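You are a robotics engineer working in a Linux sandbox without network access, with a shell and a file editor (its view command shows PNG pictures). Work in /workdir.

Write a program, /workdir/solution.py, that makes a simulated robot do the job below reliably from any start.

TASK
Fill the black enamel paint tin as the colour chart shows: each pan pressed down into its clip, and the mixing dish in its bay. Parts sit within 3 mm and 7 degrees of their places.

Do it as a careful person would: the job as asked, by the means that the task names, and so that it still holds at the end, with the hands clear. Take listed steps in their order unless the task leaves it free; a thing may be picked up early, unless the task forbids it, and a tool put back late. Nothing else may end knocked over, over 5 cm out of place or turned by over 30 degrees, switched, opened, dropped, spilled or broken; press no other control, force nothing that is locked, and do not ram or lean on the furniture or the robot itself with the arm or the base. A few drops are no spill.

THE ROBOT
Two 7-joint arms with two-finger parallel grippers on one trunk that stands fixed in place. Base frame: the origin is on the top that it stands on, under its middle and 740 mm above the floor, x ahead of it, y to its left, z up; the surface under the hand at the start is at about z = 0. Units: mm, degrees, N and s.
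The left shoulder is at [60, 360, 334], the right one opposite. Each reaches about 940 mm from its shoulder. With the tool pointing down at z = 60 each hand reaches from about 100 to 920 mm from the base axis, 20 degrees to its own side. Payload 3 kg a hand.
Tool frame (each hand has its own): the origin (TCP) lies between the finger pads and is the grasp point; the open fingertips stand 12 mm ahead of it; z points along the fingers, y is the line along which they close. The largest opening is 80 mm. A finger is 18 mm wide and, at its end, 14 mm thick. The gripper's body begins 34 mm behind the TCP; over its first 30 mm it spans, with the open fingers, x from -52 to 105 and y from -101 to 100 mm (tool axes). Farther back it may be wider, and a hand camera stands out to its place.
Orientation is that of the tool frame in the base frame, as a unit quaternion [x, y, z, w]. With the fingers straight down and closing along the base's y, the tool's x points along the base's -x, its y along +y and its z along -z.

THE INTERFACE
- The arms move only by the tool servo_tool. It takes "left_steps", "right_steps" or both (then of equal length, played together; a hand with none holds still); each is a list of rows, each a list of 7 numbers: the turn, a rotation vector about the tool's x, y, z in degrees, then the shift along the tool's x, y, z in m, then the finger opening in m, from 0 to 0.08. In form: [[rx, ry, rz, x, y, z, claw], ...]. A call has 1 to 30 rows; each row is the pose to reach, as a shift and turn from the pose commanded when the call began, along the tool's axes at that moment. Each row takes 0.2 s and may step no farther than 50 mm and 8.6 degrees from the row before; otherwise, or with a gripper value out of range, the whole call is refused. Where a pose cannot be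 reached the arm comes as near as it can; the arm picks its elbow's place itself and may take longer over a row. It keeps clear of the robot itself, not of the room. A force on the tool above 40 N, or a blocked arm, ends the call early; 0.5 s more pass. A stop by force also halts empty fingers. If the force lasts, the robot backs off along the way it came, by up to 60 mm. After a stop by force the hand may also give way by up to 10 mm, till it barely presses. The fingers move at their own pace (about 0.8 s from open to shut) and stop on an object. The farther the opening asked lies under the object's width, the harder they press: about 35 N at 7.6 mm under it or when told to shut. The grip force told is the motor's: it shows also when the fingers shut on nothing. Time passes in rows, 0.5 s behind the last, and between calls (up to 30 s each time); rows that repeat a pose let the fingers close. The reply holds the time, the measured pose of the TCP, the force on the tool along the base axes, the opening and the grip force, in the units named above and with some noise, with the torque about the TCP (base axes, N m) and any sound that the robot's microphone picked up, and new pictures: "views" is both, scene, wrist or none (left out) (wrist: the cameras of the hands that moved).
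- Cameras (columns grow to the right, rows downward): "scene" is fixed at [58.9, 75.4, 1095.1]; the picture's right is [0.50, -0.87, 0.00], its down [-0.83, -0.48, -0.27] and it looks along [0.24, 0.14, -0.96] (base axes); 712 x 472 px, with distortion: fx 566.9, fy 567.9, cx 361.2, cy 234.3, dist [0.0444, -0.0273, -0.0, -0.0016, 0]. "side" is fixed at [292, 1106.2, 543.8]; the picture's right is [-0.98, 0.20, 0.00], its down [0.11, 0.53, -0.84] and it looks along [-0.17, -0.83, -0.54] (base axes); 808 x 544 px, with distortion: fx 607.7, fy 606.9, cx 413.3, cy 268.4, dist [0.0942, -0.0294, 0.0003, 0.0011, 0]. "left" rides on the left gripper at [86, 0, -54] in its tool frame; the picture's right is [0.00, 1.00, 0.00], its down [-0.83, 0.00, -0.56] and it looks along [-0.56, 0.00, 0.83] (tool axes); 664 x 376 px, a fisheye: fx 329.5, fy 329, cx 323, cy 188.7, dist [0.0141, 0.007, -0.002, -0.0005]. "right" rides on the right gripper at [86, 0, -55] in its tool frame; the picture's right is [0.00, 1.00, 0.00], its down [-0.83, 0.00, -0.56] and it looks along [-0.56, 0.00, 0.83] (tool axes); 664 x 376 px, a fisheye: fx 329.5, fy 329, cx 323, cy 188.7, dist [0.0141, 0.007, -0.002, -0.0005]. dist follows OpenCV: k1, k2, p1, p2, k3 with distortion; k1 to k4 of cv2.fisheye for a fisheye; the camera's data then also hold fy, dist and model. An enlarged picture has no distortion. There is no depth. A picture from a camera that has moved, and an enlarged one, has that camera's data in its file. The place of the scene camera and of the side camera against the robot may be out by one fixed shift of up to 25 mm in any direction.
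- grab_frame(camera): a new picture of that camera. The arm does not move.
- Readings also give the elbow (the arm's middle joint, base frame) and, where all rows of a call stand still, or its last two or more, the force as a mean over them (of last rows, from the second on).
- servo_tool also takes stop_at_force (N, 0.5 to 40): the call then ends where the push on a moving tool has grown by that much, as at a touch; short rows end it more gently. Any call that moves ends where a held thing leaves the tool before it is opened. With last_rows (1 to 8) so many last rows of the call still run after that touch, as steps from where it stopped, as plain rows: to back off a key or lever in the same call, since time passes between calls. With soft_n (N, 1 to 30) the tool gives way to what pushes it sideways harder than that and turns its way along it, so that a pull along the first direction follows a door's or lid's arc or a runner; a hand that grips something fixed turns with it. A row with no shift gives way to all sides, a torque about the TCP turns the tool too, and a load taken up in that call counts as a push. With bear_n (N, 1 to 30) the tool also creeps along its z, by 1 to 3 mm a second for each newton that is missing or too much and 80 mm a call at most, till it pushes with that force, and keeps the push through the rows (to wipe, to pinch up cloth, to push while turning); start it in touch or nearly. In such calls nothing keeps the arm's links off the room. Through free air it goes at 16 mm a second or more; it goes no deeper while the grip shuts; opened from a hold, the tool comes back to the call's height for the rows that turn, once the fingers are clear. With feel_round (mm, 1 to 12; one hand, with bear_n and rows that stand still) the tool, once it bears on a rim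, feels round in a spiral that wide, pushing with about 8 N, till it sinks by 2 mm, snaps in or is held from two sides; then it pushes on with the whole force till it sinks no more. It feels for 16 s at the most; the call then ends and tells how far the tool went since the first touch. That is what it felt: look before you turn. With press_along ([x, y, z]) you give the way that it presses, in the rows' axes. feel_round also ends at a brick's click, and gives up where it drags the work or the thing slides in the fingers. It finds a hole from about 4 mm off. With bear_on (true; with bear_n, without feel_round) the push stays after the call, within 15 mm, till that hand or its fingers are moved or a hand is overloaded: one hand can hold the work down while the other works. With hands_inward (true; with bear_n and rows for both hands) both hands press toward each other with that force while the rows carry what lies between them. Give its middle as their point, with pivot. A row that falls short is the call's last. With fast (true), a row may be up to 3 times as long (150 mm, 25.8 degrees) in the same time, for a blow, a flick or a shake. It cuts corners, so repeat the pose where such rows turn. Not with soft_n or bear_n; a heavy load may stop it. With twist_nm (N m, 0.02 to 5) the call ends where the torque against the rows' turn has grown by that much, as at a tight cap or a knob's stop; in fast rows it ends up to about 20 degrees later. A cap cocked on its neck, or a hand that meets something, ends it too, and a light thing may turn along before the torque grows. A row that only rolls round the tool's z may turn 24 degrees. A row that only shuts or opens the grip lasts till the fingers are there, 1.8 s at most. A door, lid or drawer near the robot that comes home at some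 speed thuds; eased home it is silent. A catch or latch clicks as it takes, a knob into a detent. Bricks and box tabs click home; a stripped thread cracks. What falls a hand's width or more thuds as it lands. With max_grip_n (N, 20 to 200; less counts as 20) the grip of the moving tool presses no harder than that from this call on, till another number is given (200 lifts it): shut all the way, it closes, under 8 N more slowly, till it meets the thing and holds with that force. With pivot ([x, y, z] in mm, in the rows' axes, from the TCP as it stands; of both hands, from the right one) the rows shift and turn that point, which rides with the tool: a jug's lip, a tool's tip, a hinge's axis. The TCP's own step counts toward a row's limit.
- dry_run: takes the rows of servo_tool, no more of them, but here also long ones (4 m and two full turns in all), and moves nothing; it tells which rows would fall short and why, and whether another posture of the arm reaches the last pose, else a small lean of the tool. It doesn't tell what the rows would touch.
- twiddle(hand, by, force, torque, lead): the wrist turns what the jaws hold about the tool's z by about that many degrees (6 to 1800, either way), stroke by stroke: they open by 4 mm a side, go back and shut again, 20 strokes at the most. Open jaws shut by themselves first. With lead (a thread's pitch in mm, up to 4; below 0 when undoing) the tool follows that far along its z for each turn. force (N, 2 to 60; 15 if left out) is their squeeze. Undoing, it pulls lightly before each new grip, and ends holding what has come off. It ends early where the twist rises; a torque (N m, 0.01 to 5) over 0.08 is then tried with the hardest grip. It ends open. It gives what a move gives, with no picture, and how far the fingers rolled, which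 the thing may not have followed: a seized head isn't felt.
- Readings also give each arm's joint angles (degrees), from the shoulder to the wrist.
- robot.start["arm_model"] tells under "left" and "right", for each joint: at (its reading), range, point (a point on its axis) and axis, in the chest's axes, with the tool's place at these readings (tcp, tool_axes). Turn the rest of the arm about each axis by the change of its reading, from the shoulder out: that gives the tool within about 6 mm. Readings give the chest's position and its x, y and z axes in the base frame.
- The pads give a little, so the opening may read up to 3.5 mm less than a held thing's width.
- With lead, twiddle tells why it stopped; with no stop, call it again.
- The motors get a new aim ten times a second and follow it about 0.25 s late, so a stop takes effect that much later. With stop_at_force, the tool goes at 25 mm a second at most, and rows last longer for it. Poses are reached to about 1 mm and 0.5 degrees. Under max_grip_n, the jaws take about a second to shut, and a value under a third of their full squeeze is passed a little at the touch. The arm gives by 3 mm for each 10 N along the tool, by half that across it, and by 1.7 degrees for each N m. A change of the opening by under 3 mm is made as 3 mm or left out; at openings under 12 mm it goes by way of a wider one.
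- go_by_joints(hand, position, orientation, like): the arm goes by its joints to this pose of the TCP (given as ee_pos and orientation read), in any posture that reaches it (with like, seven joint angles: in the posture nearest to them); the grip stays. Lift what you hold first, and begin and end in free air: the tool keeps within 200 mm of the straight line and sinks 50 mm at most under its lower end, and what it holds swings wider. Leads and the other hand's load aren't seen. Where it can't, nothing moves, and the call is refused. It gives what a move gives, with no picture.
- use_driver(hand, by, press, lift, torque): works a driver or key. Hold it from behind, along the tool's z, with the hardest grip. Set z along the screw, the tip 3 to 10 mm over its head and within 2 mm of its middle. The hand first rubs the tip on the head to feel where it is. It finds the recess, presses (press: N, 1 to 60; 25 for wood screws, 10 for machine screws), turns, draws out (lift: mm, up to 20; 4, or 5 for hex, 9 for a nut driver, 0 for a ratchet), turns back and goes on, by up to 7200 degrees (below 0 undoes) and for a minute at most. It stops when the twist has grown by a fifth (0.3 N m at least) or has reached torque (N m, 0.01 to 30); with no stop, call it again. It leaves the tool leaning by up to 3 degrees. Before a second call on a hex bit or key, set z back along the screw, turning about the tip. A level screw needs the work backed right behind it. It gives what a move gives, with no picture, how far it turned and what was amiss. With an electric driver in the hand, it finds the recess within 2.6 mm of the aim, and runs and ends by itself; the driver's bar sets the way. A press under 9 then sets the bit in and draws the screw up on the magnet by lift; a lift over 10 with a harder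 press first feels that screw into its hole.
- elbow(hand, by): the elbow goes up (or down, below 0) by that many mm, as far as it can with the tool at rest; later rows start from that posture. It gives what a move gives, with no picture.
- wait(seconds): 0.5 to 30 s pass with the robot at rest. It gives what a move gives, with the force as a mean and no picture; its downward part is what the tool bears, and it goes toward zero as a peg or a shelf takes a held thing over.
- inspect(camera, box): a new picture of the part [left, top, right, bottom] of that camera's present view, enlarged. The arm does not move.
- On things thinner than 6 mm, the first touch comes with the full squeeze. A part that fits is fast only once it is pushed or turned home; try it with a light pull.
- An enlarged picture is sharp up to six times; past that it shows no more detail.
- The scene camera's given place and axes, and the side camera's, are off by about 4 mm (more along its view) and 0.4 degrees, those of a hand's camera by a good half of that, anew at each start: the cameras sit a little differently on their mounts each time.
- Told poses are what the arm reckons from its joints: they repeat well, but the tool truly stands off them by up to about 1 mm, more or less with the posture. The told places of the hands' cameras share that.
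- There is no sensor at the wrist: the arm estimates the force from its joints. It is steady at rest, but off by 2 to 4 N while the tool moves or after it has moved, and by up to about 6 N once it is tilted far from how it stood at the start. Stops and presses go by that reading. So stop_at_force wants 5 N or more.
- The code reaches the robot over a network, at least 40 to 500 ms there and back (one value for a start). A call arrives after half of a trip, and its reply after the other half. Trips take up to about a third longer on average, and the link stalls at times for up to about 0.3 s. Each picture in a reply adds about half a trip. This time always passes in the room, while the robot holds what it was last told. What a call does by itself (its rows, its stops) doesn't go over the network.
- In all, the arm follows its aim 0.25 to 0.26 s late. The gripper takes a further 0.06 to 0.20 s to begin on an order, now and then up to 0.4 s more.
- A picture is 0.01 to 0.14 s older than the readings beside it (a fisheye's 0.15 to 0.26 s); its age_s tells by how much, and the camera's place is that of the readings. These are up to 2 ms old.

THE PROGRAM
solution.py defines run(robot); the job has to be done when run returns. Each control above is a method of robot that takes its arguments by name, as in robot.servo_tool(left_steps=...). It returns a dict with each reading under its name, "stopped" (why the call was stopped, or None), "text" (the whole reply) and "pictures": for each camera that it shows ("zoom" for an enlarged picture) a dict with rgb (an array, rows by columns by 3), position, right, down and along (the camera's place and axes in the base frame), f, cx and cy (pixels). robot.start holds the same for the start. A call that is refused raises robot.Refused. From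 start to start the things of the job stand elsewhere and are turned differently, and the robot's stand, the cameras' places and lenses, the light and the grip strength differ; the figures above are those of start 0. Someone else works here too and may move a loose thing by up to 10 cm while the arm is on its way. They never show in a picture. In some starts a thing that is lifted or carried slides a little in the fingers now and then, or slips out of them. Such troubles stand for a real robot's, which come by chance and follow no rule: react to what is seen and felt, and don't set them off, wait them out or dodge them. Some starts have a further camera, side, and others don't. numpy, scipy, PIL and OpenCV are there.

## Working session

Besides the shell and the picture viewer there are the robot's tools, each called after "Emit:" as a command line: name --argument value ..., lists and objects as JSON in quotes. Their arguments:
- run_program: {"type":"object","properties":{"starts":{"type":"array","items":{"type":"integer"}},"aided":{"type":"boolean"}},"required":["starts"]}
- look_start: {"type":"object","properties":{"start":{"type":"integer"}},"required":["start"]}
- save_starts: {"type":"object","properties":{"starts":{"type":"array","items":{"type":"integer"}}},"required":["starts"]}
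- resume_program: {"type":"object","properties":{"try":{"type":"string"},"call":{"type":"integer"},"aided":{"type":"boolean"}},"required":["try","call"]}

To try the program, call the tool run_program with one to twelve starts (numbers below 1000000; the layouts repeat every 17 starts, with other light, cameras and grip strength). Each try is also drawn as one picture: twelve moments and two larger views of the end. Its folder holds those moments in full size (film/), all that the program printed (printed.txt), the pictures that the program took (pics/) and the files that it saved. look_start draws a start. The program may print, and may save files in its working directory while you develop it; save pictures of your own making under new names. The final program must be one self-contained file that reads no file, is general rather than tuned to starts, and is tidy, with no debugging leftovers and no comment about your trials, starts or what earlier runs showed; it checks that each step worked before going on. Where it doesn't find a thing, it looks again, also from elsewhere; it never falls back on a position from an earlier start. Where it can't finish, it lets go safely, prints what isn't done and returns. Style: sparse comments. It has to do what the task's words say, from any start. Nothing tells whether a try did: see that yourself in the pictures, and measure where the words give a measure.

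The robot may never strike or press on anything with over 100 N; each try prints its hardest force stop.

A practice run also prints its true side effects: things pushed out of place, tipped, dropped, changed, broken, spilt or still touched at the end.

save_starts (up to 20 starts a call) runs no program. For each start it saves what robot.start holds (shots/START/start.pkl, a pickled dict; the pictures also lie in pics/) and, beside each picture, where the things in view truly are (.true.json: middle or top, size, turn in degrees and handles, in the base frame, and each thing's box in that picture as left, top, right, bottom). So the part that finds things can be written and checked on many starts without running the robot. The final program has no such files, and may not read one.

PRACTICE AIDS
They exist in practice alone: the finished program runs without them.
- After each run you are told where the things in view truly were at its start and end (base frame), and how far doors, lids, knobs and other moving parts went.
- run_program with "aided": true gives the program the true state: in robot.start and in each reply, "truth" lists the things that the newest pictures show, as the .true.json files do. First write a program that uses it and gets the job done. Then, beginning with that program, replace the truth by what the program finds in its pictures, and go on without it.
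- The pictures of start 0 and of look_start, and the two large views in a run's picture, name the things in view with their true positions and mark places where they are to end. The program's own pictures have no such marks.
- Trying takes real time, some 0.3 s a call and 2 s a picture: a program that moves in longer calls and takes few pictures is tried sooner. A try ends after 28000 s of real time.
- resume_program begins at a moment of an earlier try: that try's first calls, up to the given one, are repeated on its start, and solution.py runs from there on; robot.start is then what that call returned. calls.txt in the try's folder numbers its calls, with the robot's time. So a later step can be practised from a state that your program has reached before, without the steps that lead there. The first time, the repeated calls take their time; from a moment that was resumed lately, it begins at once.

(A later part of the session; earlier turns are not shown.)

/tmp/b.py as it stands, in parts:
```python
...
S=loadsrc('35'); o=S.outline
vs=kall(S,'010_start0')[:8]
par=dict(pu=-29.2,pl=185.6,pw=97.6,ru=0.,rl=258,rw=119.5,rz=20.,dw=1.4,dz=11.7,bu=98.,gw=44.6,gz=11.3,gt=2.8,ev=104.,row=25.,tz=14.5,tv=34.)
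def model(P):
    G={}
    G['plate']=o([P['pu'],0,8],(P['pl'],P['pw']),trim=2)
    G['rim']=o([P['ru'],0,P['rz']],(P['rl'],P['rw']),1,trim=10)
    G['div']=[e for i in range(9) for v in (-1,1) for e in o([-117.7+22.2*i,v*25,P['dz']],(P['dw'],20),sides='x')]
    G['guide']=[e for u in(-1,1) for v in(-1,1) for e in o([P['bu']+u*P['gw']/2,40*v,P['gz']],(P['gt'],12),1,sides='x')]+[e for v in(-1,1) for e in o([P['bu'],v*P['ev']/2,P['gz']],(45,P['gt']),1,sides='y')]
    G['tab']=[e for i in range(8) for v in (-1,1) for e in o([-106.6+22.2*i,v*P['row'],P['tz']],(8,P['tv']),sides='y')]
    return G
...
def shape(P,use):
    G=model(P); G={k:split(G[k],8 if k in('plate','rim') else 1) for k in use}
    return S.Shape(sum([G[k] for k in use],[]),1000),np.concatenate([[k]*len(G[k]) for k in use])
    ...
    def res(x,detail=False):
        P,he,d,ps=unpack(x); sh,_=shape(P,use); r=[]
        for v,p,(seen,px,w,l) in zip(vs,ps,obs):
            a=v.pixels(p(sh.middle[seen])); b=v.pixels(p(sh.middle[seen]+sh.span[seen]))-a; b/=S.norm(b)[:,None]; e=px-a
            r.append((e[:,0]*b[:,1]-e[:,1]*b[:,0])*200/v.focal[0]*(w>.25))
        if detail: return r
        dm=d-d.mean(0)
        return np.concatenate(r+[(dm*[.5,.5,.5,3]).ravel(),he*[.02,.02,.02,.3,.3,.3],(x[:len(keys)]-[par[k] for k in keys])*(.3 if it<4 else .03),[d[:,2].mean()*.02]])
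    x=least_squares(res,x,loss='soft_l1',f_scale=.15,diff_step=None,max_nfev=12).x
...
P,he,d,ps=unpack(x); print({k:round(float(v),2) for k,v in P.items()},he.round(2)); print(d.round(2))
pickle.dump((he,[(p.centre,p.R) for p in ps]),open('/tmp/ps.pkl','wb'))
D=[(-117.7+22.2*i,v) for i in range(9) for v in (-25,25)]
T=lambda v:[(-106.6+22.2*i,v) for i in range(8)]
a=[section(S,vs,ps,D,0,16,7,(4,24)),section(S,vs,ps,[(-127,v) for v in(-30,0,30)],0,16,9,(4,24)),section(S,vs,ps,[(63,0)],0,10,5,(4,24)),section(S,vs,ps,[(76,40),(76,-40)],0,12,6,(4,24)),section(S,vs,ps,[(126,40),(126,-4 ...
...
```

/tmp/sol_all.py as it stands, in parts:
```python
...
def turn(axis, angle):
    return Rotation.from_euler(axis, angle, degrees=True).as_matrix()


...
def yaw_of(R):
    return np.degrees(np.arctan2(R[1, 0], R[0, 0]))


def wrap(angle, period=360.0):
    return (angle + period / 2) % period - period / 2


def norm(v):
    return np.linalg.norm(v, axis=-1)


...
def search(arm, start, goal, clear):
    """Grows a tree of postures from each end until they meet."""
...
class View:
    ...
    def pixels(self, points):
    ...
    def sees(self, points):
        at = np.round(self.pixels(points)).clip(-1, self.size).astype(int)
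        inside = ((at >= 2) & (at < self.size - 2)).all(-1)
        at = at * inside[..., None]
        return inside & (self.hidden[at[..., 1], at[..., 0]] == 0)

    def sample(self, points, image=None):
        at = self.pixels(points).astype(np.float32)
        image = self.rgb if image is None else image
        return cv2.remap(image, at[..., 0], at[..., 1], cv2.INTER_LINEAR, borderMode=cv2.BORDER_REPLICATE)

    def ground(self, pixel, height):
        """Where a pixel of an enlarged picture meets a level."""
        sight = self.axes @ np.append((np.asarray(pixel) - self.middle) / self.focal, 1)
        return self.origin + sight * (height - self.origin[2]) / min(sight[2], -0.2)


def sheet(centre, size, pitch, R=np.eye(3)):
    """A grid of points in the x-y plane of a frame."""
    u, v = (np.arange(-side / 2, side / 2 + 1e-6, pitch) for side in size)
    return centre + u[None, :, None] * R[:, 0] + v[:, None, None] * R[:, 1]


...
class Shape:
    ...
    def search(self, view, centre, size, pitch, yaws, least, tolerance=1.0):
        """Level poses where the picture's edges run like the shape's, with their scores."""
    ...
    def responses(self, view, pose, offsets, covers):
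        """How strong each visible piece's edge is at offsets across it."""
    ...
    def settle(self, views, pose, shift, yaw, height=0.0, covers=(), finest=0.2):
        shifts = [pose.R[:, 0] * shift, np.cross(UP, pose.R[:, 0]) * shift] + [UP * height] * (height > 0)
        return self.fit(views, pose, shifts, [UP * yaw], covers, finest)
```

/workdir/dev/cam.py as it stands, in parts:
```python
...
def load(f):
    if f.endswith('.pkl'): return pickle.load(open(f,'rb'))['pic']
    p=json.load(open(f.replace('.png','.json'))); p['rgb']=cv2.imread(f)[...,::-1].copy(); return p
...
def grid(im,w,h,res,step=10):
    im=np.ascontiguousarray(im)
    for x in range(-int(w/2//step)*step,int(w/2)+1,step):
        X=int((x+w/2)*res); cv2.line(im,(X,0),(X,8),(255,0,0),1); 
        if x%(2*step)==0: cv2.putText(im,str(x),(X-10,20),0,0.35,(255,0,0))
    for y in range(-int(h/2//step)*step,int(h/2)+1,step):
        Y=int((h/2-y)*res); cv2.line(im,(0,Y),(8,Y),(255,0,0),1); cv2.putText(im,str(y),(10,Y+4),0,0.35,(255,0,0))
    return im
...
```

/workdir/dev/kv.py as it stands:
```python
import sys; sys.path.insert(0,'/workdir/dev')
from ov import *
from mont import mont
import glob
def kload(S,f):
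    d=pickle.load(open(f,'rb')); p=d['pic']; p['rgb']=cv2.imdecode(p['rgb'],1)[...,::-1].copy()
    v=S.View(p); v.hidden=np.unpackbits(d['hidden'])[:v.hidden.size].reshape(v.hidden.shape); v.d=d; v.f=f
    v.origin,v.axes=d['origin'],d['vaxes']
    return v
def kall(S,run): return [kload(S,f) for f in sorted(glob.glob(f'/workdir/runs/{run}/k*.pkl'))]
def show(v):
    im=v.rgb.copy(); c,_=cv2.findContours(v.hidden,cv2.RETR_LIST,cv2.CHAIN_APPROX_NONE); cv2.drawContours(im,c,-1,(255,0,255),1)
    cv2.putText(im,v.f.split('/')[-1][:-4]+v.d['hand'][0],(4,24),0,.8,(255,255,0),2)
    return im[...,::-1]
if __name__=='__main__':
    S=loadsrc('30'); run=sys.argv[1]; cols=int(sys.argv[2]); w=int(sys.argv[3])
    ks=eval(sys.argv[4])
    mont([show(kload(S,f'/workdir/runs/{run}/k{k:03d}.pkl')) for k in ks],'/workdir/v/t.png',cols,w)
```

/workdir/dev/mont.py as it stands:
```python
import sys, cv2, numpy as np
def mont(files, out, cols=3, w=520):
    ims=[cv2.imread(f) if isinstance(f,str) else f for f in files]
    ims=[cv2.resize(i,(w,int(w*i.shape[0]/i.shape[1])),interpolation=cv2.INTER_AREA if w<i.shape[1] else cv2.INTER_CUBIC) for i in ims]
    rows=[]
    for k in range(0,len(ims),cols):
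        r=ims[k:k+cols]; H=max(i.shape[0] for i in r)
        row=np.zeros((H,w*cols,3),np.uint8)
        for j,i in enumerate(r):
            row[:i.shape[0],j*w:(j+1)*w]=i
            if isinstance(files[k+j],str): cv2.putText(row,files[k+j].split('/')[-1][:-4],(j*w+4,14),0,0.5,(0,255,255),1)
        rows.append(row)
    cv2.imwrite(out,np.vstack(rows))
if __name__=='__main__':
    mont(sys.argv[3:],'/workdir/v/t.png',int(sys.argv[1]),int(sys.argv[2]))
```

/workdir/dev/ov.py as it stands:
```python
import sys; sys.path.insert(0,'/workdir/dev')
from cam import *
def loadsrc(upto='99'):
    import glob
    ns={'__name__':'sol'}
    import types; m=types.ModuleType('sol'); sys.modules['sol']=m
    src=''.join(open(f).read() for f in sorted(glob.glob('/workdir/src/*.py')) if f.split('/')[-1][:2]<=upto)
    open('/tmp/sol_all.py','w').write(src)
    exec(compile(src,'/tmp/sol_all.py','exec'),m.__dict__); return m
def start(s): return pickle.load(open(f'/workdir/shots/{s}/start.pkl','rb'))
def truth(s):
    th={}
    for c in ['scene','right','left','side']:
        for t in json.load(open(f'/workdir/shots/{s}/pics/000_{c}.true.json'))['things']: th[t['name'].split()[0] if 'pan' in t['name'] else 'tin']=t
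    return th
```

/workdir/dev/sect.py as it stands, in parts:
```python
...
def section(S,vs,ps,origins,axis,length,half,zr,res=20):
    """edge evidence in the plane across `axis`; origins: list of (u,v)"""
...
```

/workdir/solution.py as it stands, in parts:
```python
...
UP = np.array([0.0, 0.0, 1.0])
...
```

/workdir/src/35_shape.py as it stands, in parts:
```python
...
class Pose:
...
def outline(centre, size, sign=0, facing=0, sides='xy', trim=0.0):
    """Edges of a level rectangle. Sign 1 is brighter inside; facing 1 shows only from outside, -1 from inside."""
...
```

View /workdir/v/t.png

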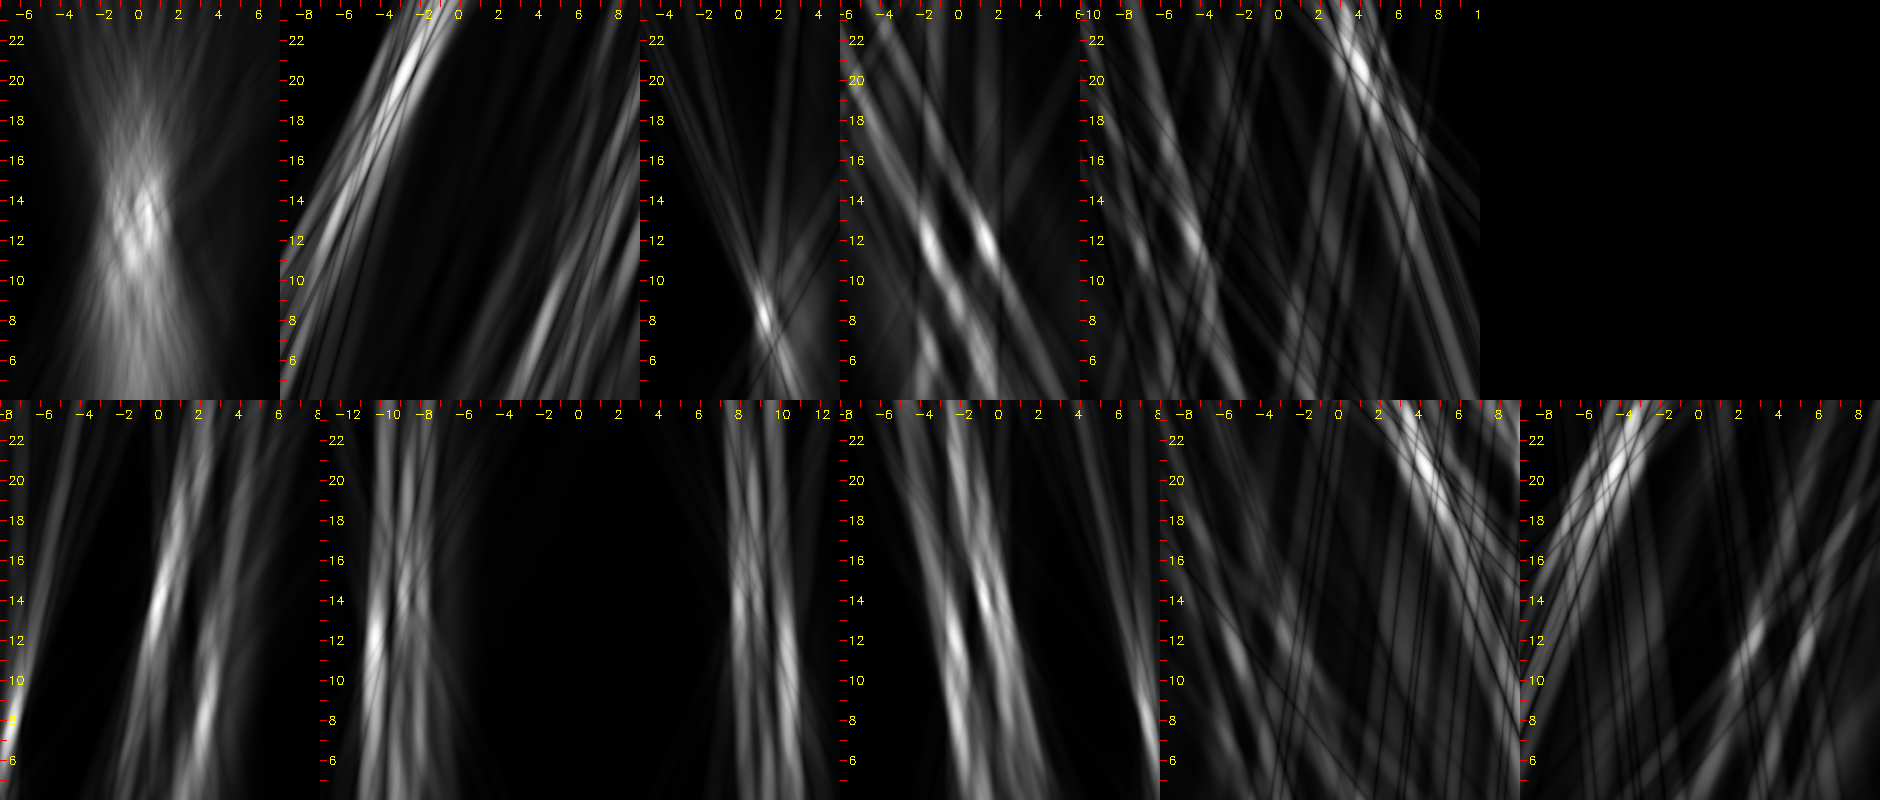

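```bash
cd /workdir && python3 - <<'E'
s=open('/tmp/b.py').read()
s=s.replace("par=dict(pu=-29.2,pl=185.6,pw=97.6,ru=0.,rl=258,rw=119.5,rz=20.,","par=dict(pitch=22.3,du=0.,pu=-29.5,pl=187,pw=98.8,ru=0.,rl=259.6,rw=120.5,rz=20.7,")
s=s.replace("[-117.7+22.2*i,v*25,P['dz']]","[P['pu']+P['du']+P['pitch']*(i-4),v*25,P['dz']]").replace("[-106.6+22.2*i,v*P['row']","[P['pu']+P['pitch']*(i-3.5),v*P['row']")
s=s.replace("bu=98.,gw=44.6,gz=11.3,gt=2.8","bu=98.,gw=44.5,gz=11.9,gt=2.8").replace("dz=11.7","dz=12.3")
s=s.replace("D=[(-117.7+22.2*i,v)","D=[(P['pu']+P['pitch']*(i-4),v)").replace("[d[:,2].mean()*.02]","[d[:,2].mean()*.02,P['ru']*10]")
s=s[:s.index("T=lambda")]+'''
a=section(S,vs,ps,D,0,16,7,(4,24))
dv=kall(S,'010_start0')[8:11]
for v in dv:
    A=v.d['axes']; v.origin=v.d['origin']+A@he[:3]; v.axes=A@Rotation.from_rotvec(he[3:],degrees=True).as_matrix()@A.T@v.d['vaxes']
for h in (18,19,20,21,22,24):
    sh=S.Shape(o([0,0,h],(40,100),1,trim=3)+o([0,0,6],(40,100),1,1,trim=3))
    if h==18: f=S.Shape(o([0,0,0],(40,100),1,trim=3)).search(dv[0],np.array([372,-22,20.]),200,1,range(0,180,3),.3); p=f[0][1]; print(f[0][0],p.centre)
    q,m=sh.settle(dv,p,3,2); print(h,m.mean().round(3),q.centre.round(1))
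q,m=S.Shape(o([0,0,20],(40,100),1,trim=3)).settle(dv,p,3,2)
b=[section(S,dv,[q]*3,[(0,0)],0,16,24,(4,24)),section(S,dv,[q]*3,[(0,50)],1,16,10,(4,24)),section(S,dv,[q]*3,[(0,-50)],1,16,10,(4,24))]
im=dv[1].sample(S.sheet(q([0,0,20]),(120,50),1/8,q.R@S.turn('z',90))[::-1]); im=grid(im,120,50,8,5)[...,::-1]
top=np.hstack(b); low=np.hstack([a,im[:400]]); low=np.pad(low,((0,0),(0,top.shape[1]-low.shape[1]),(0,0)))
cv2.imwrite('v/t.png',np.vstack([top,low]))
'''
open('/tmp/b.py','w').write(s)
E
python3 /tmp/b.py | tail -19
```

```text
{'plate': 0.15, 'rim': 0.06, 'guide': 0.18, 'div': 0.09, 'tab': 0.22}
{'plate': 0.13, 'rim': 0.05, 'guide': 0.16, 'div': 0.08, 'tab': 0.08}
{'plate': 0.13, 'rim': 0.05, 'guide': 0.16, 'div': 0.08, 'tab': 0.09}
{'pitch': 22.48, 'du': -0.02, 'pu': -29.68, 'pl': 187.93, 'pw': 99.3, 'ru': -0.0, 'rl': 260.99, 'rw': 121.14, 'rz': 20.86, 'dw': 1.31, 'dz': 12.12, 'bu': 98.47, 'gw': 44.73, 'gz': 11.9, 'gt': 2.76, 'ev': 104.6, 'row': 25.14, 'tz': 13.99, 'tv': 34.3} [ 2.13  0.28 -1.18  0.24 -0.3   0.13]
[[ 0.34  0.29 -0.2  -0.08]
 [ 0.16  0.28 -0.68 -0.14]
 [-0.07  0.07 -0.53  0.04]
 [ 0.28  0.2  -0.44 -0.13]
 [-0.11 -0.04 -0.6  -0.05]
 [ 0.06  0.09 -0.54 -0.12]
 [ 0.43  0.4  -0.31 -0.08]
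 [ 0.15  0.3  -0.32 -0.12]]
0.9176897048950196 [375. -26.   0.]
18 0.493 [374.4 -26.5   0. ]
19 0.559 [374.5 -26.    0. ]
20 0.727 [374.5 -26.    0. ]
21 0.8 [374.4 -26.1   0. ]
22 0.603 [374.4 -26.5   0. ]
24 0.391 [374.5 -26.1   0. ]
```

View /workdir/v/t.png

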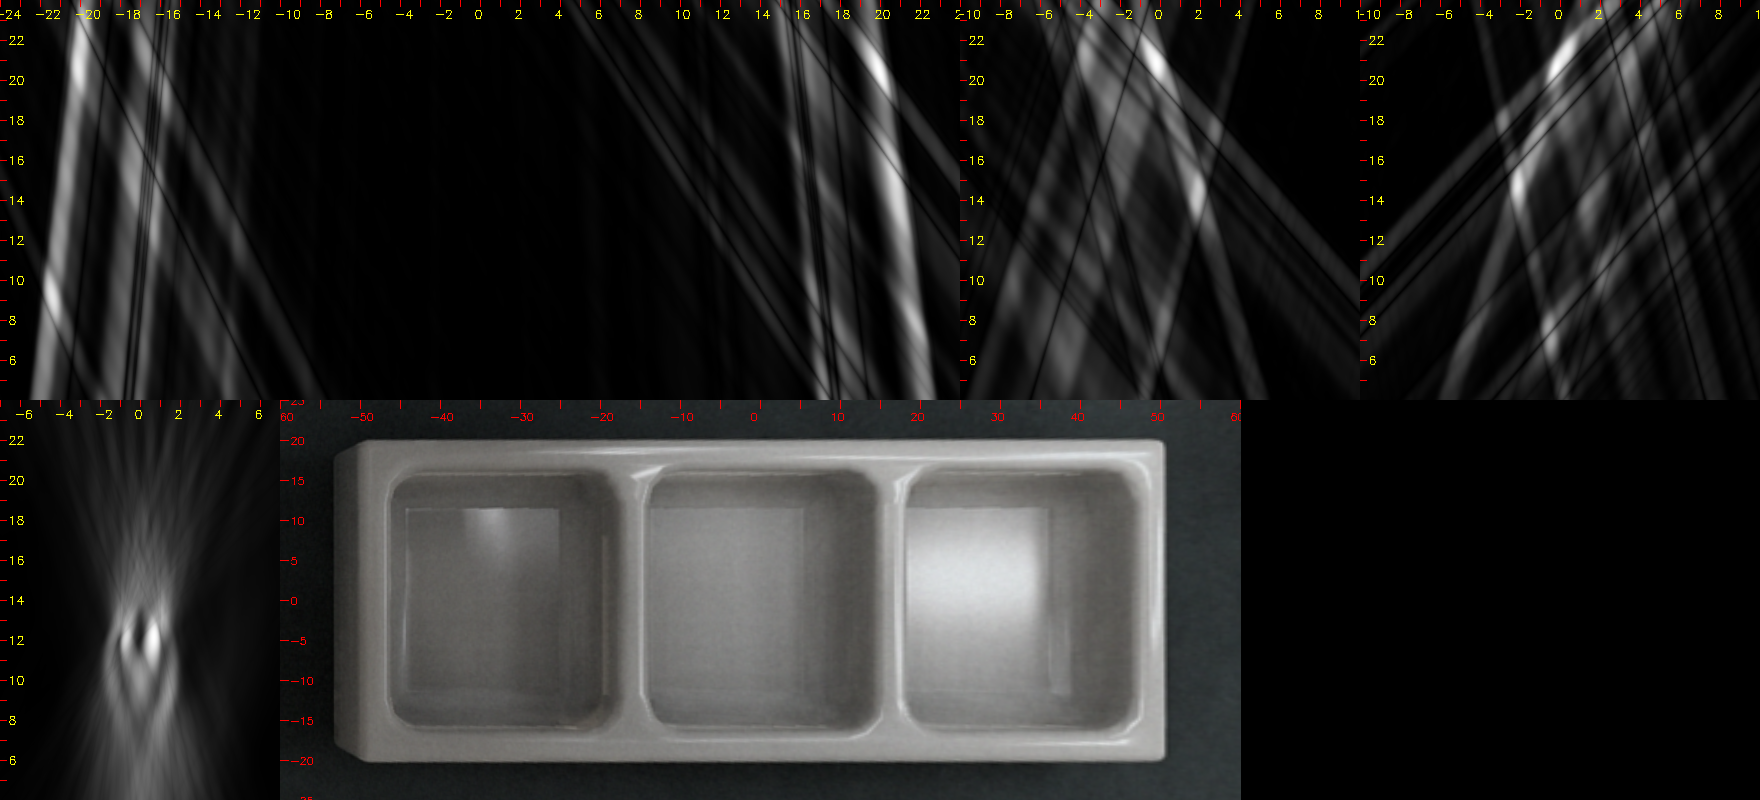

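```bash
cd /workdir
cat > src/40_things.py <<'E'
# ---------------------------------------------------------------- the things of the job

PAN_SIZE, DISH_SIZE = np.array([19.0, 30.0, 12.0]), np.array([40.0, 100.0, 14.0])
PLATE, TRAY = 8.0, 6.0

# The tin's x runs toward the dish, its y toward the hinge. Places 0 to 7 are the hinge row, 16 is the bay.
PITCH, ROW, BAY = 22.4, 25.05, 16
PLACES = np.array([[-29.57 + PITCH * (k - 3.5), v, PLATE] for v in (ROW, -ROW) for k in range(8)] + [[98.1, 0, 6.3]])
DIVIDERS = np.array([[-29.57 + PITCH * (k - 4), v, 12.1] for v in (ROW, -ROW) for k in range(9)])
GUIDES = [([98.1 + u, v, 11.9], (2.75, 14)) for u in (-22.3, 22.3) for v in (-40, 40)]
RAILS = [([98.1, v, 11.9], (48, 2.75)) for v in (-52.1, 52.1)]
TIN = Shape(outline([0, 0, 20.8], (260, 120.7), 1, trim=9) + outline([-29.57, 0, PLATE], (187.3, 98.9), trim=2)
            + [edge for place in DIVIDERS for edge in outline(place, (1.3, 21), sides='x')]
            + [edge for place in PLACES[:BAY] for edge in outline(place + 6 * UP, (9, 34.2), sides='y')]
            + [edge for place, size in GUIDES for edge in outline(place, size, 1, sides='x')]
            + [edge for place, size in RAILS for edge in outline(place, size, 1, sides='y')], 22)

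PAN_OUTLINE = Shape(outline([0, 0, 12], (18.1, 29.1), trim=1.5), 30)
PAN = Shape(outline([0, 0, 12], (19, 30), 1, trim=1) + outline([0, 0, 12], (17.2, 28.2), -1, trim=1), 10)
DISH = Shape(outline([0, 0, 14], (39.8, 99.8), 1, trim=3)
             + [edge for v in (-32, 0, 32) for edge in outline([0, v, 14], (32.4, 29.3), trim=6)], 20)

# The chart is a leaning A3 card; its x runs along its foot, its y up its face.
CHART_LEAN = turn('z', -90) @ turn('x', 59.5)
SWATCHES = np.array([[-175.3 + 41 * k, v, 0] for v in (195.5, 97) for k in range(8)])
CHART = Shape([edge for place in SWATCHES for edge in outline(place, (35.5, 69.5), -1, trim=3)]
              + outline([0, 148.5, 0], (420, 297), 1, trim=10), 70)
CHART_ROW = Shape([edge for a in SWATCHES[:8, 0] for edge in outline([0, -a, 0], (16, 35.5), sides='y')])


def patch(view, pose, centre, size, pitch=1.0):
    """The colours seen on a rectangle of a thing."""
    points = sheet(pose(centre), size, pitch, pose.R)
    return view.sample(points)[view.sees(points)].astype(float)


def find_chart(view):
    """The chart's pose and the colours of its sixteen places relative to its paper."""
    best, row = (0, None), CHART_LEAN @ [0, SWATCHES[0, 1], 0]
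    middle = view.origin * [0, 1, 0] + [600, 0, row[2] + 3]
    for _, pose in CHART_ROW.search(view, middle, 900, 2.5, range(-45, 46, 2), 0.25, 2.5)[:8]:
        pose = Pose(pose(3 * UP - row * [1, 0, 0]), pose.R @ CHART_LEAN)
        for shift in (20, 6):
            pose, met = CHART.settle([view], pose, shift, shift / 6, shift / 4, finest=1)
        best = max(best, (met.sum() / len(CHART.sign), pose), key=lambda found: found[0])
    score, pose = best
    if score < 0.4 or not view.sees(pose(SWATCHES)).all():
        return None
    paper = [np.percentile(patch(view, pose, [a, 153, 0], (41, 20), 2), 80, axis=0) for a in SWATCHES[:, 0]]
    paint = [np.median(patch(view, pose, place, (18, 40), 2), 0) for place in SWATCHES]
    return pose, np.array(paint) / paper, score


def find_tin(views, covers=()):
    """The tin's pose and how well it fits, from whole pictures."""
    best = (0, None)
    for view in views:
        below = view.origin * [1, 1, 0] + 14 * UP
        for _, pose in TIN.search(view, below, 620, 2.5, range(0, 360, 3), 0.2, 2.0)[:2]:
            for spin in (0, 180):
                fitted, met = TIN.settle([view], Pose(pose.centre, pose.R @ turn('z', spin)), 8, 3, 3, covers, 1)
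                best = max(best, (met.sum() / len(TIN.sign), fitted), key=lambda found: found[0])
    return best


def pan_looks(view, pose):
    """The paint's colour relative to the white rim, and how much like a pan the place looks."""
    inside = patch(view, pose, 12 * UP, (13, 24))
    middle, span, across = (PAN_OUTLINE.middle, PAN_OUTLINE.span, PAN_OUTLINE.across)
    lines = middle[:, None] + np.linspace(-0.5, 0.5, 16)[:, None] * span[:, None]
    rings = [pose(lines + across[:, None] * offset) for offset in (-2.5, -0.3, 0, 0.3, 2.5, 9)]
    if len(inside) < 250 or view.sees(rings[2]).mean() < 0.9:
        return None
    rings = np.array([np.median(view.sample(ring), 1) for ring in rings], float)
    paint, rim = np.median(inside, 0), rings[1:4].max(0)
    white = np.sort(rim, 0)[1:].mean(0)
    ridge = (rim.min(1) - rings[0].min(1)) / white.mean()
    step = (rim.min(1) - rings[4].min(1)) / white.mean()
    return dict(colour=paint / white, white=white, paint=paint, ridge=np.sort(ridge), step=np.sort(step), ground=np.median(rings[5].mean(1)) / white.mean(),
                spread=inside.std(0).mean() / white.mean(), level=white.mean() / view.level, even=np.abs(rings[0] - paint).mean(1).max() / white.mean())


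E
cat > /tmp/a.py <<'E'
import sys,time; sys.path.insert(0,'dev')
from kv import *
np.set_printoptions(suppress=True,linewidth=200)
S=loadsrc('40')
out={}
for s in (0,1,2,3,6,7,9,11,14,16):
    vs=kall(S,f'009_start{s}'); th=truth(s); t=time.time()
    r=S.find_chart(vs[-1]); t1=time.time()
    sc,p=S.find_tin([vs[k] for k in (14,26,28)]); t2=time.time()
    print(s,r[0].centre.round(),round(S.yaw_of(r[0].R)+90,1),round(r[2],2),'tin',round(sc,2),(p.centre-th['tin']['centre']).round(1)[:2],p.centre[2].round(1),round(S.wrap(S.yaw_of(p.R)-th['tin']['yaw']),1),round(t1-t,1),round(t2-t1,1))
    out[s]=(r[0].centre,r[0].R,r[1])
pickle.dump(out,open('/tmp/charts.pkl','wb'))
C=np.array([o[2] for o in out.values()]); print(np.c_[C.mean(0),C.std(0)].round(2))
E
python3 /tmp/a.py
```

```text
0 [518. 306.   6.] -3.1 0.68 tin 0.67 [-1.4  0.8] 2.2 -0.2 1.5 2.2
1 [499. 261.   7.] 2.3 0.66 tin 0.7 [-3.6 -1.4] 3.1 -0.4 1.4 2.3
2 [479. 104.   7.] 0.0 0.69 tin 0.64 [ 0.4 -2.3] 4.9 0.0 1.3 2.1
3 [504. -15.   3.] 0.0 0.42 tin 0.49 [0.5 0.9] 2.1 0.4 1.4 2.2
6 [535.  98.   4.] -1.9 0.61 tin 0.57 [ 1.5 -2. ] 1.5 0.1 1.4 2.2
7 [492.  63.   2.] 2.0 0.55 tin 0.61 [-2.1  1.2] 3.0 0.4 1.4 2.0
9 [516. 291.   8.] -0.9 0.68 tin 0.67 [-2.5 -3. ] 0.3 0.4 1.4 2.2Traceback (most recent call last):
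  File "/tmp/a.py", line 10, in <module>
    print(s,r[0].centre.round(),round(S.yaw_of(r[0].R)+90,1),round(r[2],2),'tin',round(sc,2),(p.centre-th['tin']['centre']).round(1)[:2],p.centre[2].round(1),round(S.wrap(S.yaw_of(p.R)-th['tin']['yaw']),1),round(t1-t,1),round(t2-t1,1))
            ~^^^
TypeError: 'NoneType' object is not subscriptable
```

```bash
cd /workdir && python3 - <<'E'
s=open('src/40_things.py').read()
s=s.replace("row[2] + 3]","row[2] + 5]").replace("pose(3 * UP - row","pose(5 * UP - row").replace("CHART.settle([view], pose, shift, shift / 6, shift / 4, finest=1)","CHART.settle([view], pose, shift, shift / 6, finest=1)")
open('src/40_things.py','w').write(s)
E
cat > /tmp/a.py <<'E'
import sys,time; sys.path.insert(0,'dev')
from kv import *
np.set_printoptions(suppress=True,linewidth=200)
S=loadsrc('40')
out={};Z=[]
for s in (0,1,2,3,6,7,9,11,14,16):
    vs=kall(S,f'009_start{s}'); th=truth(s); t=time.time()
    rs=[S.find_chart(vs[k]) for k in (32,0,30)]
    print(s,[r and (r[0].centre.round().tolist(),round(float(r[2]),2)) for r in rs],end=' ')
    r=max([r for r in rs if r] or [None],key=lambda r:r and r[2])
    sc,p=S.find_tin([vs[k] for k in (14,26,28)])
    zs=[]
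    for v in vs[1::2]:
        q,m=S.TIN.settle([v],p,4,1,4)
        if len(m)>70: zs.append((v.d['hand'][0],round(float(q.centre[2]),1),round(float(m.mean()),2))); Z.append(q.centre[2])
    print(zs)
    if r:
        q,m=S.CHART.settle(vs[::2],r[0],8,1.5,8,finest=.5); print('    ',q.centre.round(1),m.mean().round(2))
        out[s]=(r[0].centre,r[0].R,r[1])
pickle.dump(out,open('/tmp/charts.pkl','wb')); print(np.mean(Z),np.std(Z))
C=np.array([o[2] for o in out.values()]); print(np.c_[C.mean(0),C.std(0)].round(2))
E
python3 /tmp/a.py
```

```text
0 [([519.0, 305.0, 5.0], 0.68), None, ([518.0, 305.0, 5.0], 0.61)] [('l', -2.4, 0.66)]
     [517.8 307.4   3.7] 0.52
1 [([501.0, 261.0, 5.0], 0.64), ([497.0, 220.0, 5.0], 0.52), ([498.0, 260.0, 5.0], 0.57)] [('r', 2.5, 0.77), ('l', -1.3, 0.72)]
     [496.3 261.6   6.4] 0.45
2 [([480.0, 103.0, 5.0], 0.67), ([481.0, 104.0, 5.0], 0.46), None] [('r', 7.0, 0.78), ('l', 0.6, 0.8)]
     [480.9 103.8   8.6] 0.48
3 [([504.0, -14.0, 5.0], 0.41), ([500.0, -16.0, 5.0], 0.51), None] [('r', 4.0, 0.81), ('r', 3.1, 0.67)]
     [499.4 -15.3   7.4] 0.54
6 [([534.0, 99.0, 5.0], 0.61), ([529.0, 99.0, 5.0], 0.62), None] [('r', 2.0, 0.73), ('l', 0.1, 0.72)]
     [529.9  98.3   7.3] 0.58
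7 [([490.0, 64.0, 5.0], 0.54), ([486.0, 63.0, 5.0], 0.56), None] [('r', 1.6, 0.75), ('r', 3.4, 0.76)]
     [485.9  62.9   8.8] 0.51
9 [([518.0, 291.0, 5.0], 0.66), None, ([519.0, 290.0, 5.0], 0.57)] [('l', 1.2, 0.64)]
     [517.5 291.1   5.2] 0.56
11 [None, ([509.0, -11.0, 5.0], 0.56), None] [('r', -2.7, 0.73)]
     [510.9 -10.7   2.4] 0.41
14 [([504.0, 381.0, 5.0], 0.68), None, ([503.0, 381.0, 5.0], 0.59)] [('l', -3.7, 0.6), ('l', -3.8, 0.52)]
     [501.3 381.7   3.9] 0.45
16 [([530.0, 177.0, 5.0], 0.7), ([529.0, 135.0, 5.0], 0.48), None] [('r', -0.9, 0.67), ('r', 1.5, 0.65), ('l', -2.3, 0.76)]
     [529.6 177.    4. ] 0.56
0.5547333333333336 2.856407827246585
[[1.04 1.   0.18 0.02 0.02 0.01]
 [1.06 0.61 0.17 0.03 0.02 0.01]
 [0.95 0.2  0.21 0.03 0.01 0.01]
 [1.05 0.53 0.8  0.04 0.03 0.04]
 [0.46 0.26 0.76 0.03 0.02 0.04]
 [0.2  0.3  0.85 0.02 0.02 0.05]
 [0.5  0.8  1.08 0.03 0.05 0.06]
 [0.16 0.72 0.73 0.02 0.05 0.05]
 [0.58 0.87 0.19 0.01 0.01 0.01]
 [0.2  0.39 0.24 0.01 0.01 0.01]
 [0.86 0.68 0.36 0.02 0.02 0.01]
 [0.56 0.3  0.21 0.02 0.01 0.01]
 [0.43 0.19 0.26 0.01 0.01 0.01]
 [0.57 0.6  0.65 0.01 0.01 0.02]
 [0.2  0.2  0.21 0.01 0.01 0.01]
 [1.03 1.02 1.03 0.02 0.03 0.03]]
```

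```bash
cd /workdir && cat > /tmp/a.py <<'E'
import sys,time; sys.path.insert(0,'dev')
from kv import *
from scipy.spatial.transform import Rotation
S=loadsrc('40')
vs=kall(S,'009_start0')[:16:2]; v=vs[0]; he=pickle.load(open('/tmp/ps.pkl','rb'))[0]; he[:3]=[1.9,.3,-.3]
A=v.d['axes']; v.origin=A.T@(v.d['origin']-v.d['place'])+he[:3]; v.axes=Rotation.from_rotvec(he[3:],degrees=True).as_matrix()@A.T@v.d['vaxes']
print(v.d['width'],v.origin)
v.rgb=np.mean([w.rgb for w in vs],0).astype(np.uint8)
im=cv2.resize((np.clip(v.rgb[235:376,130:520]/160.,0,1)**.7*255).astype(np.uint8),None,fx=4.7,fy=4.7,interpolation=cv2.INTER_CUBIC); im=np.ascontiguousarray(im[...,::-1])
w=v.d['width']/2
def line(a,b,c):
    p=(v.pixels(np.array([a,b],float))-[130,235]+.5)*4.7-.5; cv2.line(im,tuple(p[0].round().astype(int)),tuple(p[1].round().astype(int)),c,1)
prof=[(9.25,-7),(9.25,9),(6.25,12),(-6.25,12),(-9.25,9),(-9.25,-7)]
for y in (w,w+15):
    for a,b in zip(prof,prof[1:]): line((a[0],y,a[1]),(b[0],y,b[1]),(0,255,0) if y==w else (0,0,255))
for a in prof: line((a[0],w,a[1]),(a[0],w+15,a[1]),(255,255,0))
cv2.imwrite('v/t.png',im)
E
python3 /tmp/a.py
```

```text
79.9 [ 86.90233979  -0.26690672 -55.71246112]
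```

View /workdir/v/t.png

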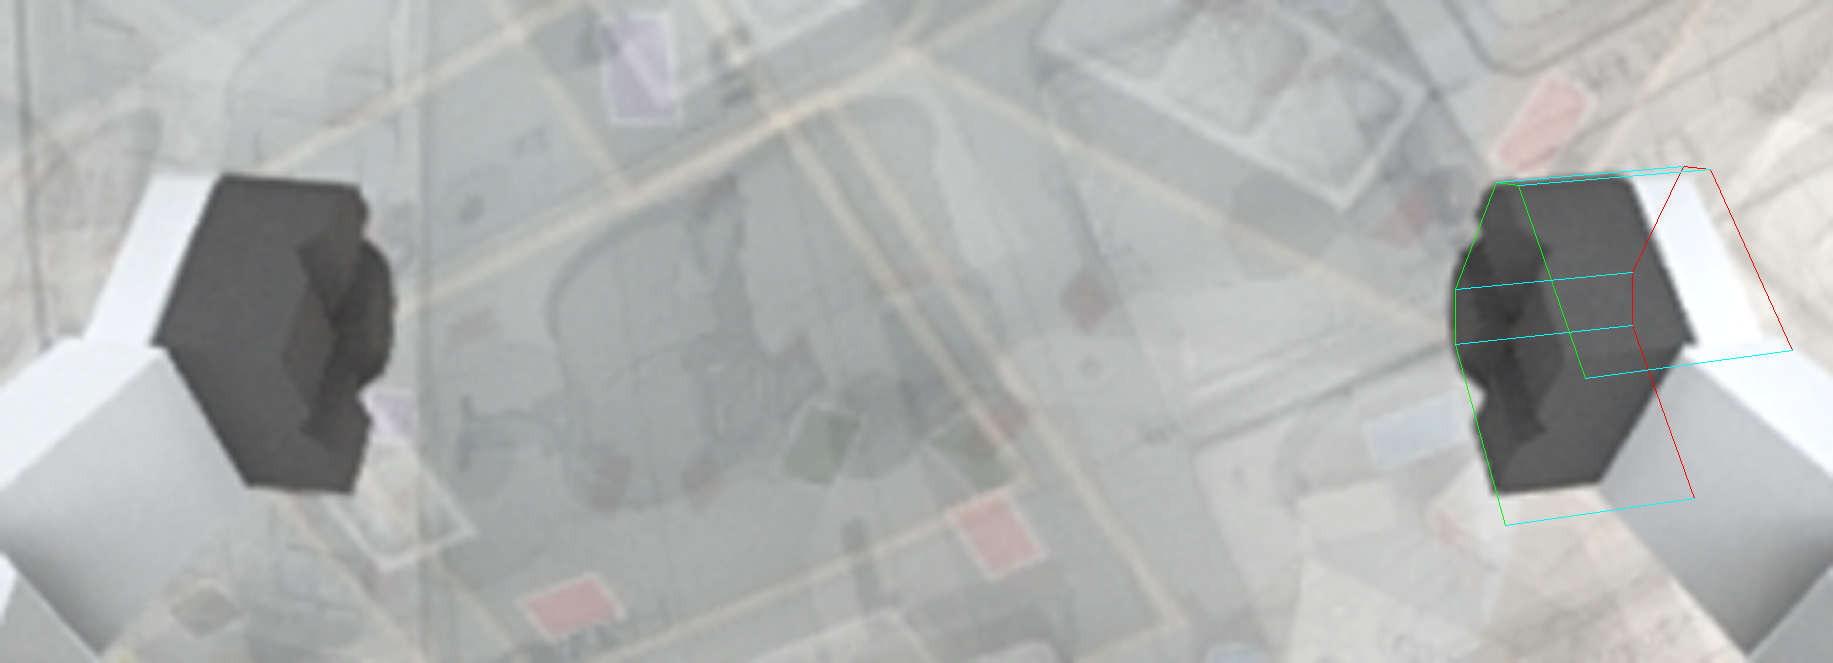

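```bash
cd /workdir && cat > /tmp/a.py <<'E'
import sys,time,copy; sys.path.insert(0,'dev')
from kv import *
from scipy.spatial.transform import Rotation
np.set_printoptions(suppress=True,linewidth=200)
S=loadsrc('40')
def tool(v,he=np.zeros(6)):
    v=copy.copy(v); A=v.d['axes']; v.origin=A.T@(v.d['origin']-v.d['place'])+he[:3]; v.axes=Rotation.from_rotvec(he[3:],degrees=True).as_matrix()@A.T@v.d['vaxes']; v.hidden=v.hidden*0; return v
E=[((9,9.3,2.5),(0,0,11),(0,1,0)),((0,9,-5.3),(14,0,0),(0,1,0)),((6.5,4.5,12),(0,6,0),(0,0,1)),((-9,4.5,-5.3),(0,6,0),(0,0,-1))]
def pads(w,E): return S.Shape([((np.array(m)+[0,w/2,0])*[1,s,1],np.array(sp,float),np.array(a,float)*[1,s,1],-1,0) for m,sp,a in E for s in(-1,1)],6)
he=pickle.load(open('/tmp/ps.pkl','rb'))[0]; he[:3]=[1.9,.3,-.3]
vs=[tool(v,he) for v in kall(S,'009_start0')[:16:2]]; I=S.Pose(np.zeros(3),np.eye(3))
sh=pads(80,E); off=np.linspace(-3,3,121); st=np.mean([sh.responses(v,I,off,())[0] for v in vs],0)
print(np.c_[sh.middle,off[st.argmax(1)],st.max(1)].round(2))
E
python3 /tmp/a.py
```

```text
[[  9.   -49.3   -0.25  -0.1    0.82]
 [  9.   -49.3    5.25  -0.15   0.82]
 [  9.    49.3   -0.25  -0.2    0.83]
 [  9.    49.3    5.25  -0.25   0.82]
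 [ -4.67 -49.    -5.3   -1.65   0.71]
 [  0.   -49.    -5.3   -1.65   0.73]
 [  4.67 -49.    -5.3   -1.7    0.74]
 [ -4.67  49.    -5.3   -1.7    0.69]
 [  0.    49.    -5.3   -1.7    0.73]
 [  4.67  49.    -5.3   -1.7    0.74]
 [  6.5  -44.5   12.     0.55   0.75]
 [  6.5   44.5   12.     0.6    0.66]
 [ -9.   -44.5   -5.3   -1.2    0.71]
 [ -9.    44.5   -5.3   -1.15   0.71]]
```

```bash
cd /workdir && cat >> src/40_things.py <<'E'
def pads(opening):
    """The borders of the black finger pads in the tool's frame."""
    edges = [((9, 9.12, 2.5), (0, 0, 11), (0, 1, 0)), ((0, 7.32, -5.3), (14, 0, 0), (0, 1, 0)),
             ((6.5, 4.5, 12.57), (0, 6, 0), (0, 0, 1)), ((-9, 4.5, -4.12), (0, 6, 0), (0, 0, -1))]
    return Shape([(np.add(middle, [0, opening / 2, 0]) * side, np.array(span), across * side, -1, 0)
                  for middle, span, across in edges for side in np.array([[1, 1, 1], [1, -1, 1]])], 6)


E
cat >> dev/kv.py <<'E'
import copy
def tool(v):
    v=copy.copy(v); A=v.d['axes']; v.origin=A.T@(v.d['origin']-v.d['place']); v.axes=A.T@v.d['vaxes']; v.hidden=v.hidden*0; return v
def calib(S,vs,verbose=False):
    for h in ('left','right'):
        ws=[tool(v) for v in vs if v.d['hand']==h and v.fisheye is not None]; sh=S.pads(ws[0].d['width']); I=S.Pose(np.zeros(3),np.eye(3))
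        def f(ws):
            p,_=sh.fit(ws,I,6*np.eye(3),[],finest=1); return sh.fit(ws,p,2*np.eye(3),[],finest=.1)
        p,m=f(ws[:8])
        if verbose: print(h,(-p.centre).round(2),m.mean().round(2),np.std([f([w])[0].centre for w in ws],0).round(2))
        for v in vs:
            if v.d['hand']==h: v.origin=v.d['origin']-v.d['axes']@p.centre
E
cat > /tmp/a.py <<'E'
import sys,time; sys.path.insert(0,'dev')
from kv import *
np.set_printoptions(suppress=True,linewidth=200)
S=loadsrc('40')
Z=[]
for s in (0,1,2,3,6,7,9,11,14,16):
    vs=kall(S,f'009_start{s}'); th=truth(s); calib(S,vs,True)
    p=S.Pose(np.array(th['tin']['centre'])*[1,1,0.],S.turn('z',th['tin']['yaw']))
    zs=[]
    for v in vs[1::2]:
        q,m=S.TIN.settle([v],p,4,1,4)
        if len(m)>70: zs.append((v.d['hand'][0],(q.centre-p.centre).round(1).tolist(),round(float(m.mean()),2))); Z.append(q.centre-p.centre)
    print('   ',s,zs)
print(np.mean(Z,0),np.std(Z,0))
E
python3 /tmp/a.py
```

```text
left [ 2.77 -1.33 -1.13] 0.7 [0.21 0.2  0.22]
right [ 1.53 -0.23 -0.71] 0.74 [0.16 0.14 0.26]
    0 [('l', [-0.0, -0.4, -0.4], 0.66)]
left [2.16 1.23 0.25] 0.69 [0.22 0.21 0.2 ]
right [-2.11  2.17  2.03] 0.76 [0.21 0.17 0.16]
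    1 [('r', [-0.6, 0.0, -0.0], 0.77), ('l', [-0.8, 1.1, -0.6], 0.72)]
left [ 1.46 -0.07  0.19] 0.7 [0.31 0.18 0.21]
right [-1.13 -0.17  7.56] 0.72 [0.19 0.21 0.2 ]
    2 [('r', [-0.4, -1.8, -0.4], 0.78), ('l', [-0.7, -0.9, 0.8], 0.8)]
left [-0.67 -2.77  2.7 ] 0.67 [0.23 0.26 0.18]
right [0.14 0.1  3.76] 0.66 [0.14 0.29 0.33]
    3 [('r', [-0.1, -0.8, 0.3], 0.8), ('r', [-0.7, -0.9, -0.2], 0.67)]
left [2.18 0.98 0.05] 0.74 [0.19 0.2  0.26]
right [-1.29 -0.24  2.02] 0.74 [0.2  0.14 0.14]
    6 [('r', [-0.9, -1.2, -0.4], 0.73), ('l', [-0.1, -0.6, 0.8], 0.72)]
left [ 3.39  0.16 -2.05] 0.73 [0.13 0.25 0.13]
right [-2.75 -0.55  2.64] 0.69 [0.13 0.25 0.25]
    7 [('r', [-2.1, -0.6, -0.4], 0.76), ('r', [0.1, 0.3, -0.4], 0.76)]
left [1.22 1.05 1.83] 0.65 [0.21 0.23 0.28]
right [ 1.3   0.6  -0.16] 0.75 [0.13 0.21 0.21]
    9 [('l', [-1.6, 0.3, 0.0], 0.64)]
left [-1.97 -1.92  4.05] 0.7 [0.22 0.15 0.25]
right [ 0.41  0.72 -2.81] 0.72 [0.15 0.16 0.23]
    11 [('r', [-2.3, -1.2, -0.7], 0.74)]
left [ 1.97  0.21 -2.21] 0.67 [0.24 0.33 0.24]
right [-1.54  1.99 -0.59] 0.72 [0.22 0.26 0.15]
    14 [('l', [-1.4, 2.4, -0.6], 0.74), ('l', [0.2, 1.0, -1.0], 0.69)]
left [ 3.36 -1.23 -0.6 ] 0.68 [0.43 0.17 0.4 ]
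right [-0.56  0.35  0.04] 0.7 [0.26 0.14 0.22]
    16 [('r', [2.4, 1.6, -0.6], 0.66), ('r', [0.2, 0.4, 1.3], 0.65), ('l', [-0.7, 1.6, -0.3], 0.76)]
[-0.5203207   0.01895742 -0.15342222] [1.02660524 1.12620971 0.57623671]
```

```bash
cd /workdir
cat > /tmp/a.py <<'E'
import sys,time; sys.path.insert(0,'dev')
from kv import *
from multiprocessing import Pool
cv2.setNumThreads(1)
S=loadsrc('40')
def job(s):
    vs=kall(S,f'009_start{s}'); th=truth(s); calib(S,vs); out=[]; t=time.time()
    for k,v in enumerate(vs[:32]):
        if k%2==0: continue
        c=v.ground(v.size/2,15)
        for sc,p in S.PAN_OUTLINE.search(v,c,420,.9,range(0,180,6),.3)[:40]:
            q,m=S.PAN.settle([v],S.Pose(p.centre+3*S.UP,p.R),2.5,6,finest=.4)
            L=S.pan_looks(v,q)
            if L is None: continue
            n=min((n for n in th if n!='tin'),key=lambda n:S.norm(th[n]['centre'][:2]-q.centre[:2])); d=S.norm(th[n]['centre'][:2]-q.centre[:2])
            crop=v.sample(S.sheet(q(12*S.UP),(44,44),.6,q.R))
            out.append(dict(s=s,k=k,sc=sc,met=m.mean(),name=n if d<6 else None,d=d,c=q.centre,R=q.R,crop=crop,z=th[n]['centre'][2],**L))
    print(s,len(out),time.time()-t,[n for n in th if n!='tin' and not any(o['name']==n for o in out)],flush=True)
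    return out
with Pool(2) as P: R=sum(P.map(job,(0,1,2,3,6,7,9,11,14,16)),[])
pickle.dump(R,open('/tmp/cands.pkl','wb'))
E
OMP_NUM_THREADS=1 python3 /tmp/a.py; cat > /tmp/c.py <<'E'
import pickle,numpy as np,cv2
np.set_printoptions(suppress=True,linewidth=200,precision=2)
R=pickle.load(open('/tmp/cands.pkl','rb'))
T=[r for r in R if r['name']]; F=[r for r in R if not r['name']]
print(len(T),len(F))
fs=dict(sc=lambda r:r['sc'],met=lambda r:r['met'],ridge0=lambda r:r['ridge'][0],ridge1=lambda r:r['ridge'][1],step0=lambda r:r['step'][0],step1=lambda r:r['step'][1],spread=lambda r:r['spread'],even=lambda r:r['even'],level=lambda r:r['level'],d=lambda r:r['d'])
for k,f in fs.items(): print(k,np.percentile([f(r) for r in T],[0,1,5,50,95,99,100]),np.percentile([f(r) for r in F],[1,5,50,95,99]))
for z in (6,12): print(z,np.percentile([r['ground'] for r in T if r['z']==z],[0,1,5,50,95,99,100]))
E
python3 /tmp/c.py
```

```text
2 379 5.9295973777771 []
0 410 6.026449680328369 []
1 371 5.774725914001465 []
3 385 5.853879928588867 []
6 391 5.920794248580933 []
9 386 5.922731876373291 []
11 397 5.6562230587005615 []
7 414 5.748084306716919 []
14 398 5.730767726898193 []
16 369 6.140833377838135 []
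322 3578
sc [0.49 0.79 0.82 0.89 0.92 0.94 0.95] [0.3  0.31 0.4  0.59 0.67]
met [0.65 0.68 0.72 0.82 0.89 0.91 0.91] [0.13 0.15 0.26 0.42 0.52]
ridge0 [0.36 0.41 0.44 0.71 0.78 0.8  0.86] [-0.53 -0.27 -0.02  0.02  0.11]
ridge1 [0.38 0.42 0.45 0.72 0.79 0.82 0.87] [-0.21 -0.11  0.    0.1   0.26]
step0 [0.25 0.28 0.32 0.44 0.74 0.77 0.78] [-0.99 -0.37 -0.02  0.05  0.13]
step1 [0.31 0.33 0.37 0.5  0.77 0.8  0.85] [-0.75 -0.1   0.    0.15  0.33]
spread [0.01 0.01 0.01 0.02 0.02 0.02 0.04] [0.01 0.01 0.08 0.28 0.35]
even [0.   0.   0.01 0.01 0.03 0.04 0.05] [0.01 0.01 0.1  0.51 0.77]
level [0.76 0.84 0.91 1.3  1.66 1.78 1.81] [0.35 0.51 0.93 1.36 1.53]
d [0.16 0.32 0.52 1.73 3.68 4.63 5.09] [ 17.76  28.73 145.04 326.84 458.75]
6 [0.46 0.48 0.52 0.6  0.69 0.71 0.72]
12 [0.21 0.22 0.23 0.27 0.32 0.33 0.33]
```

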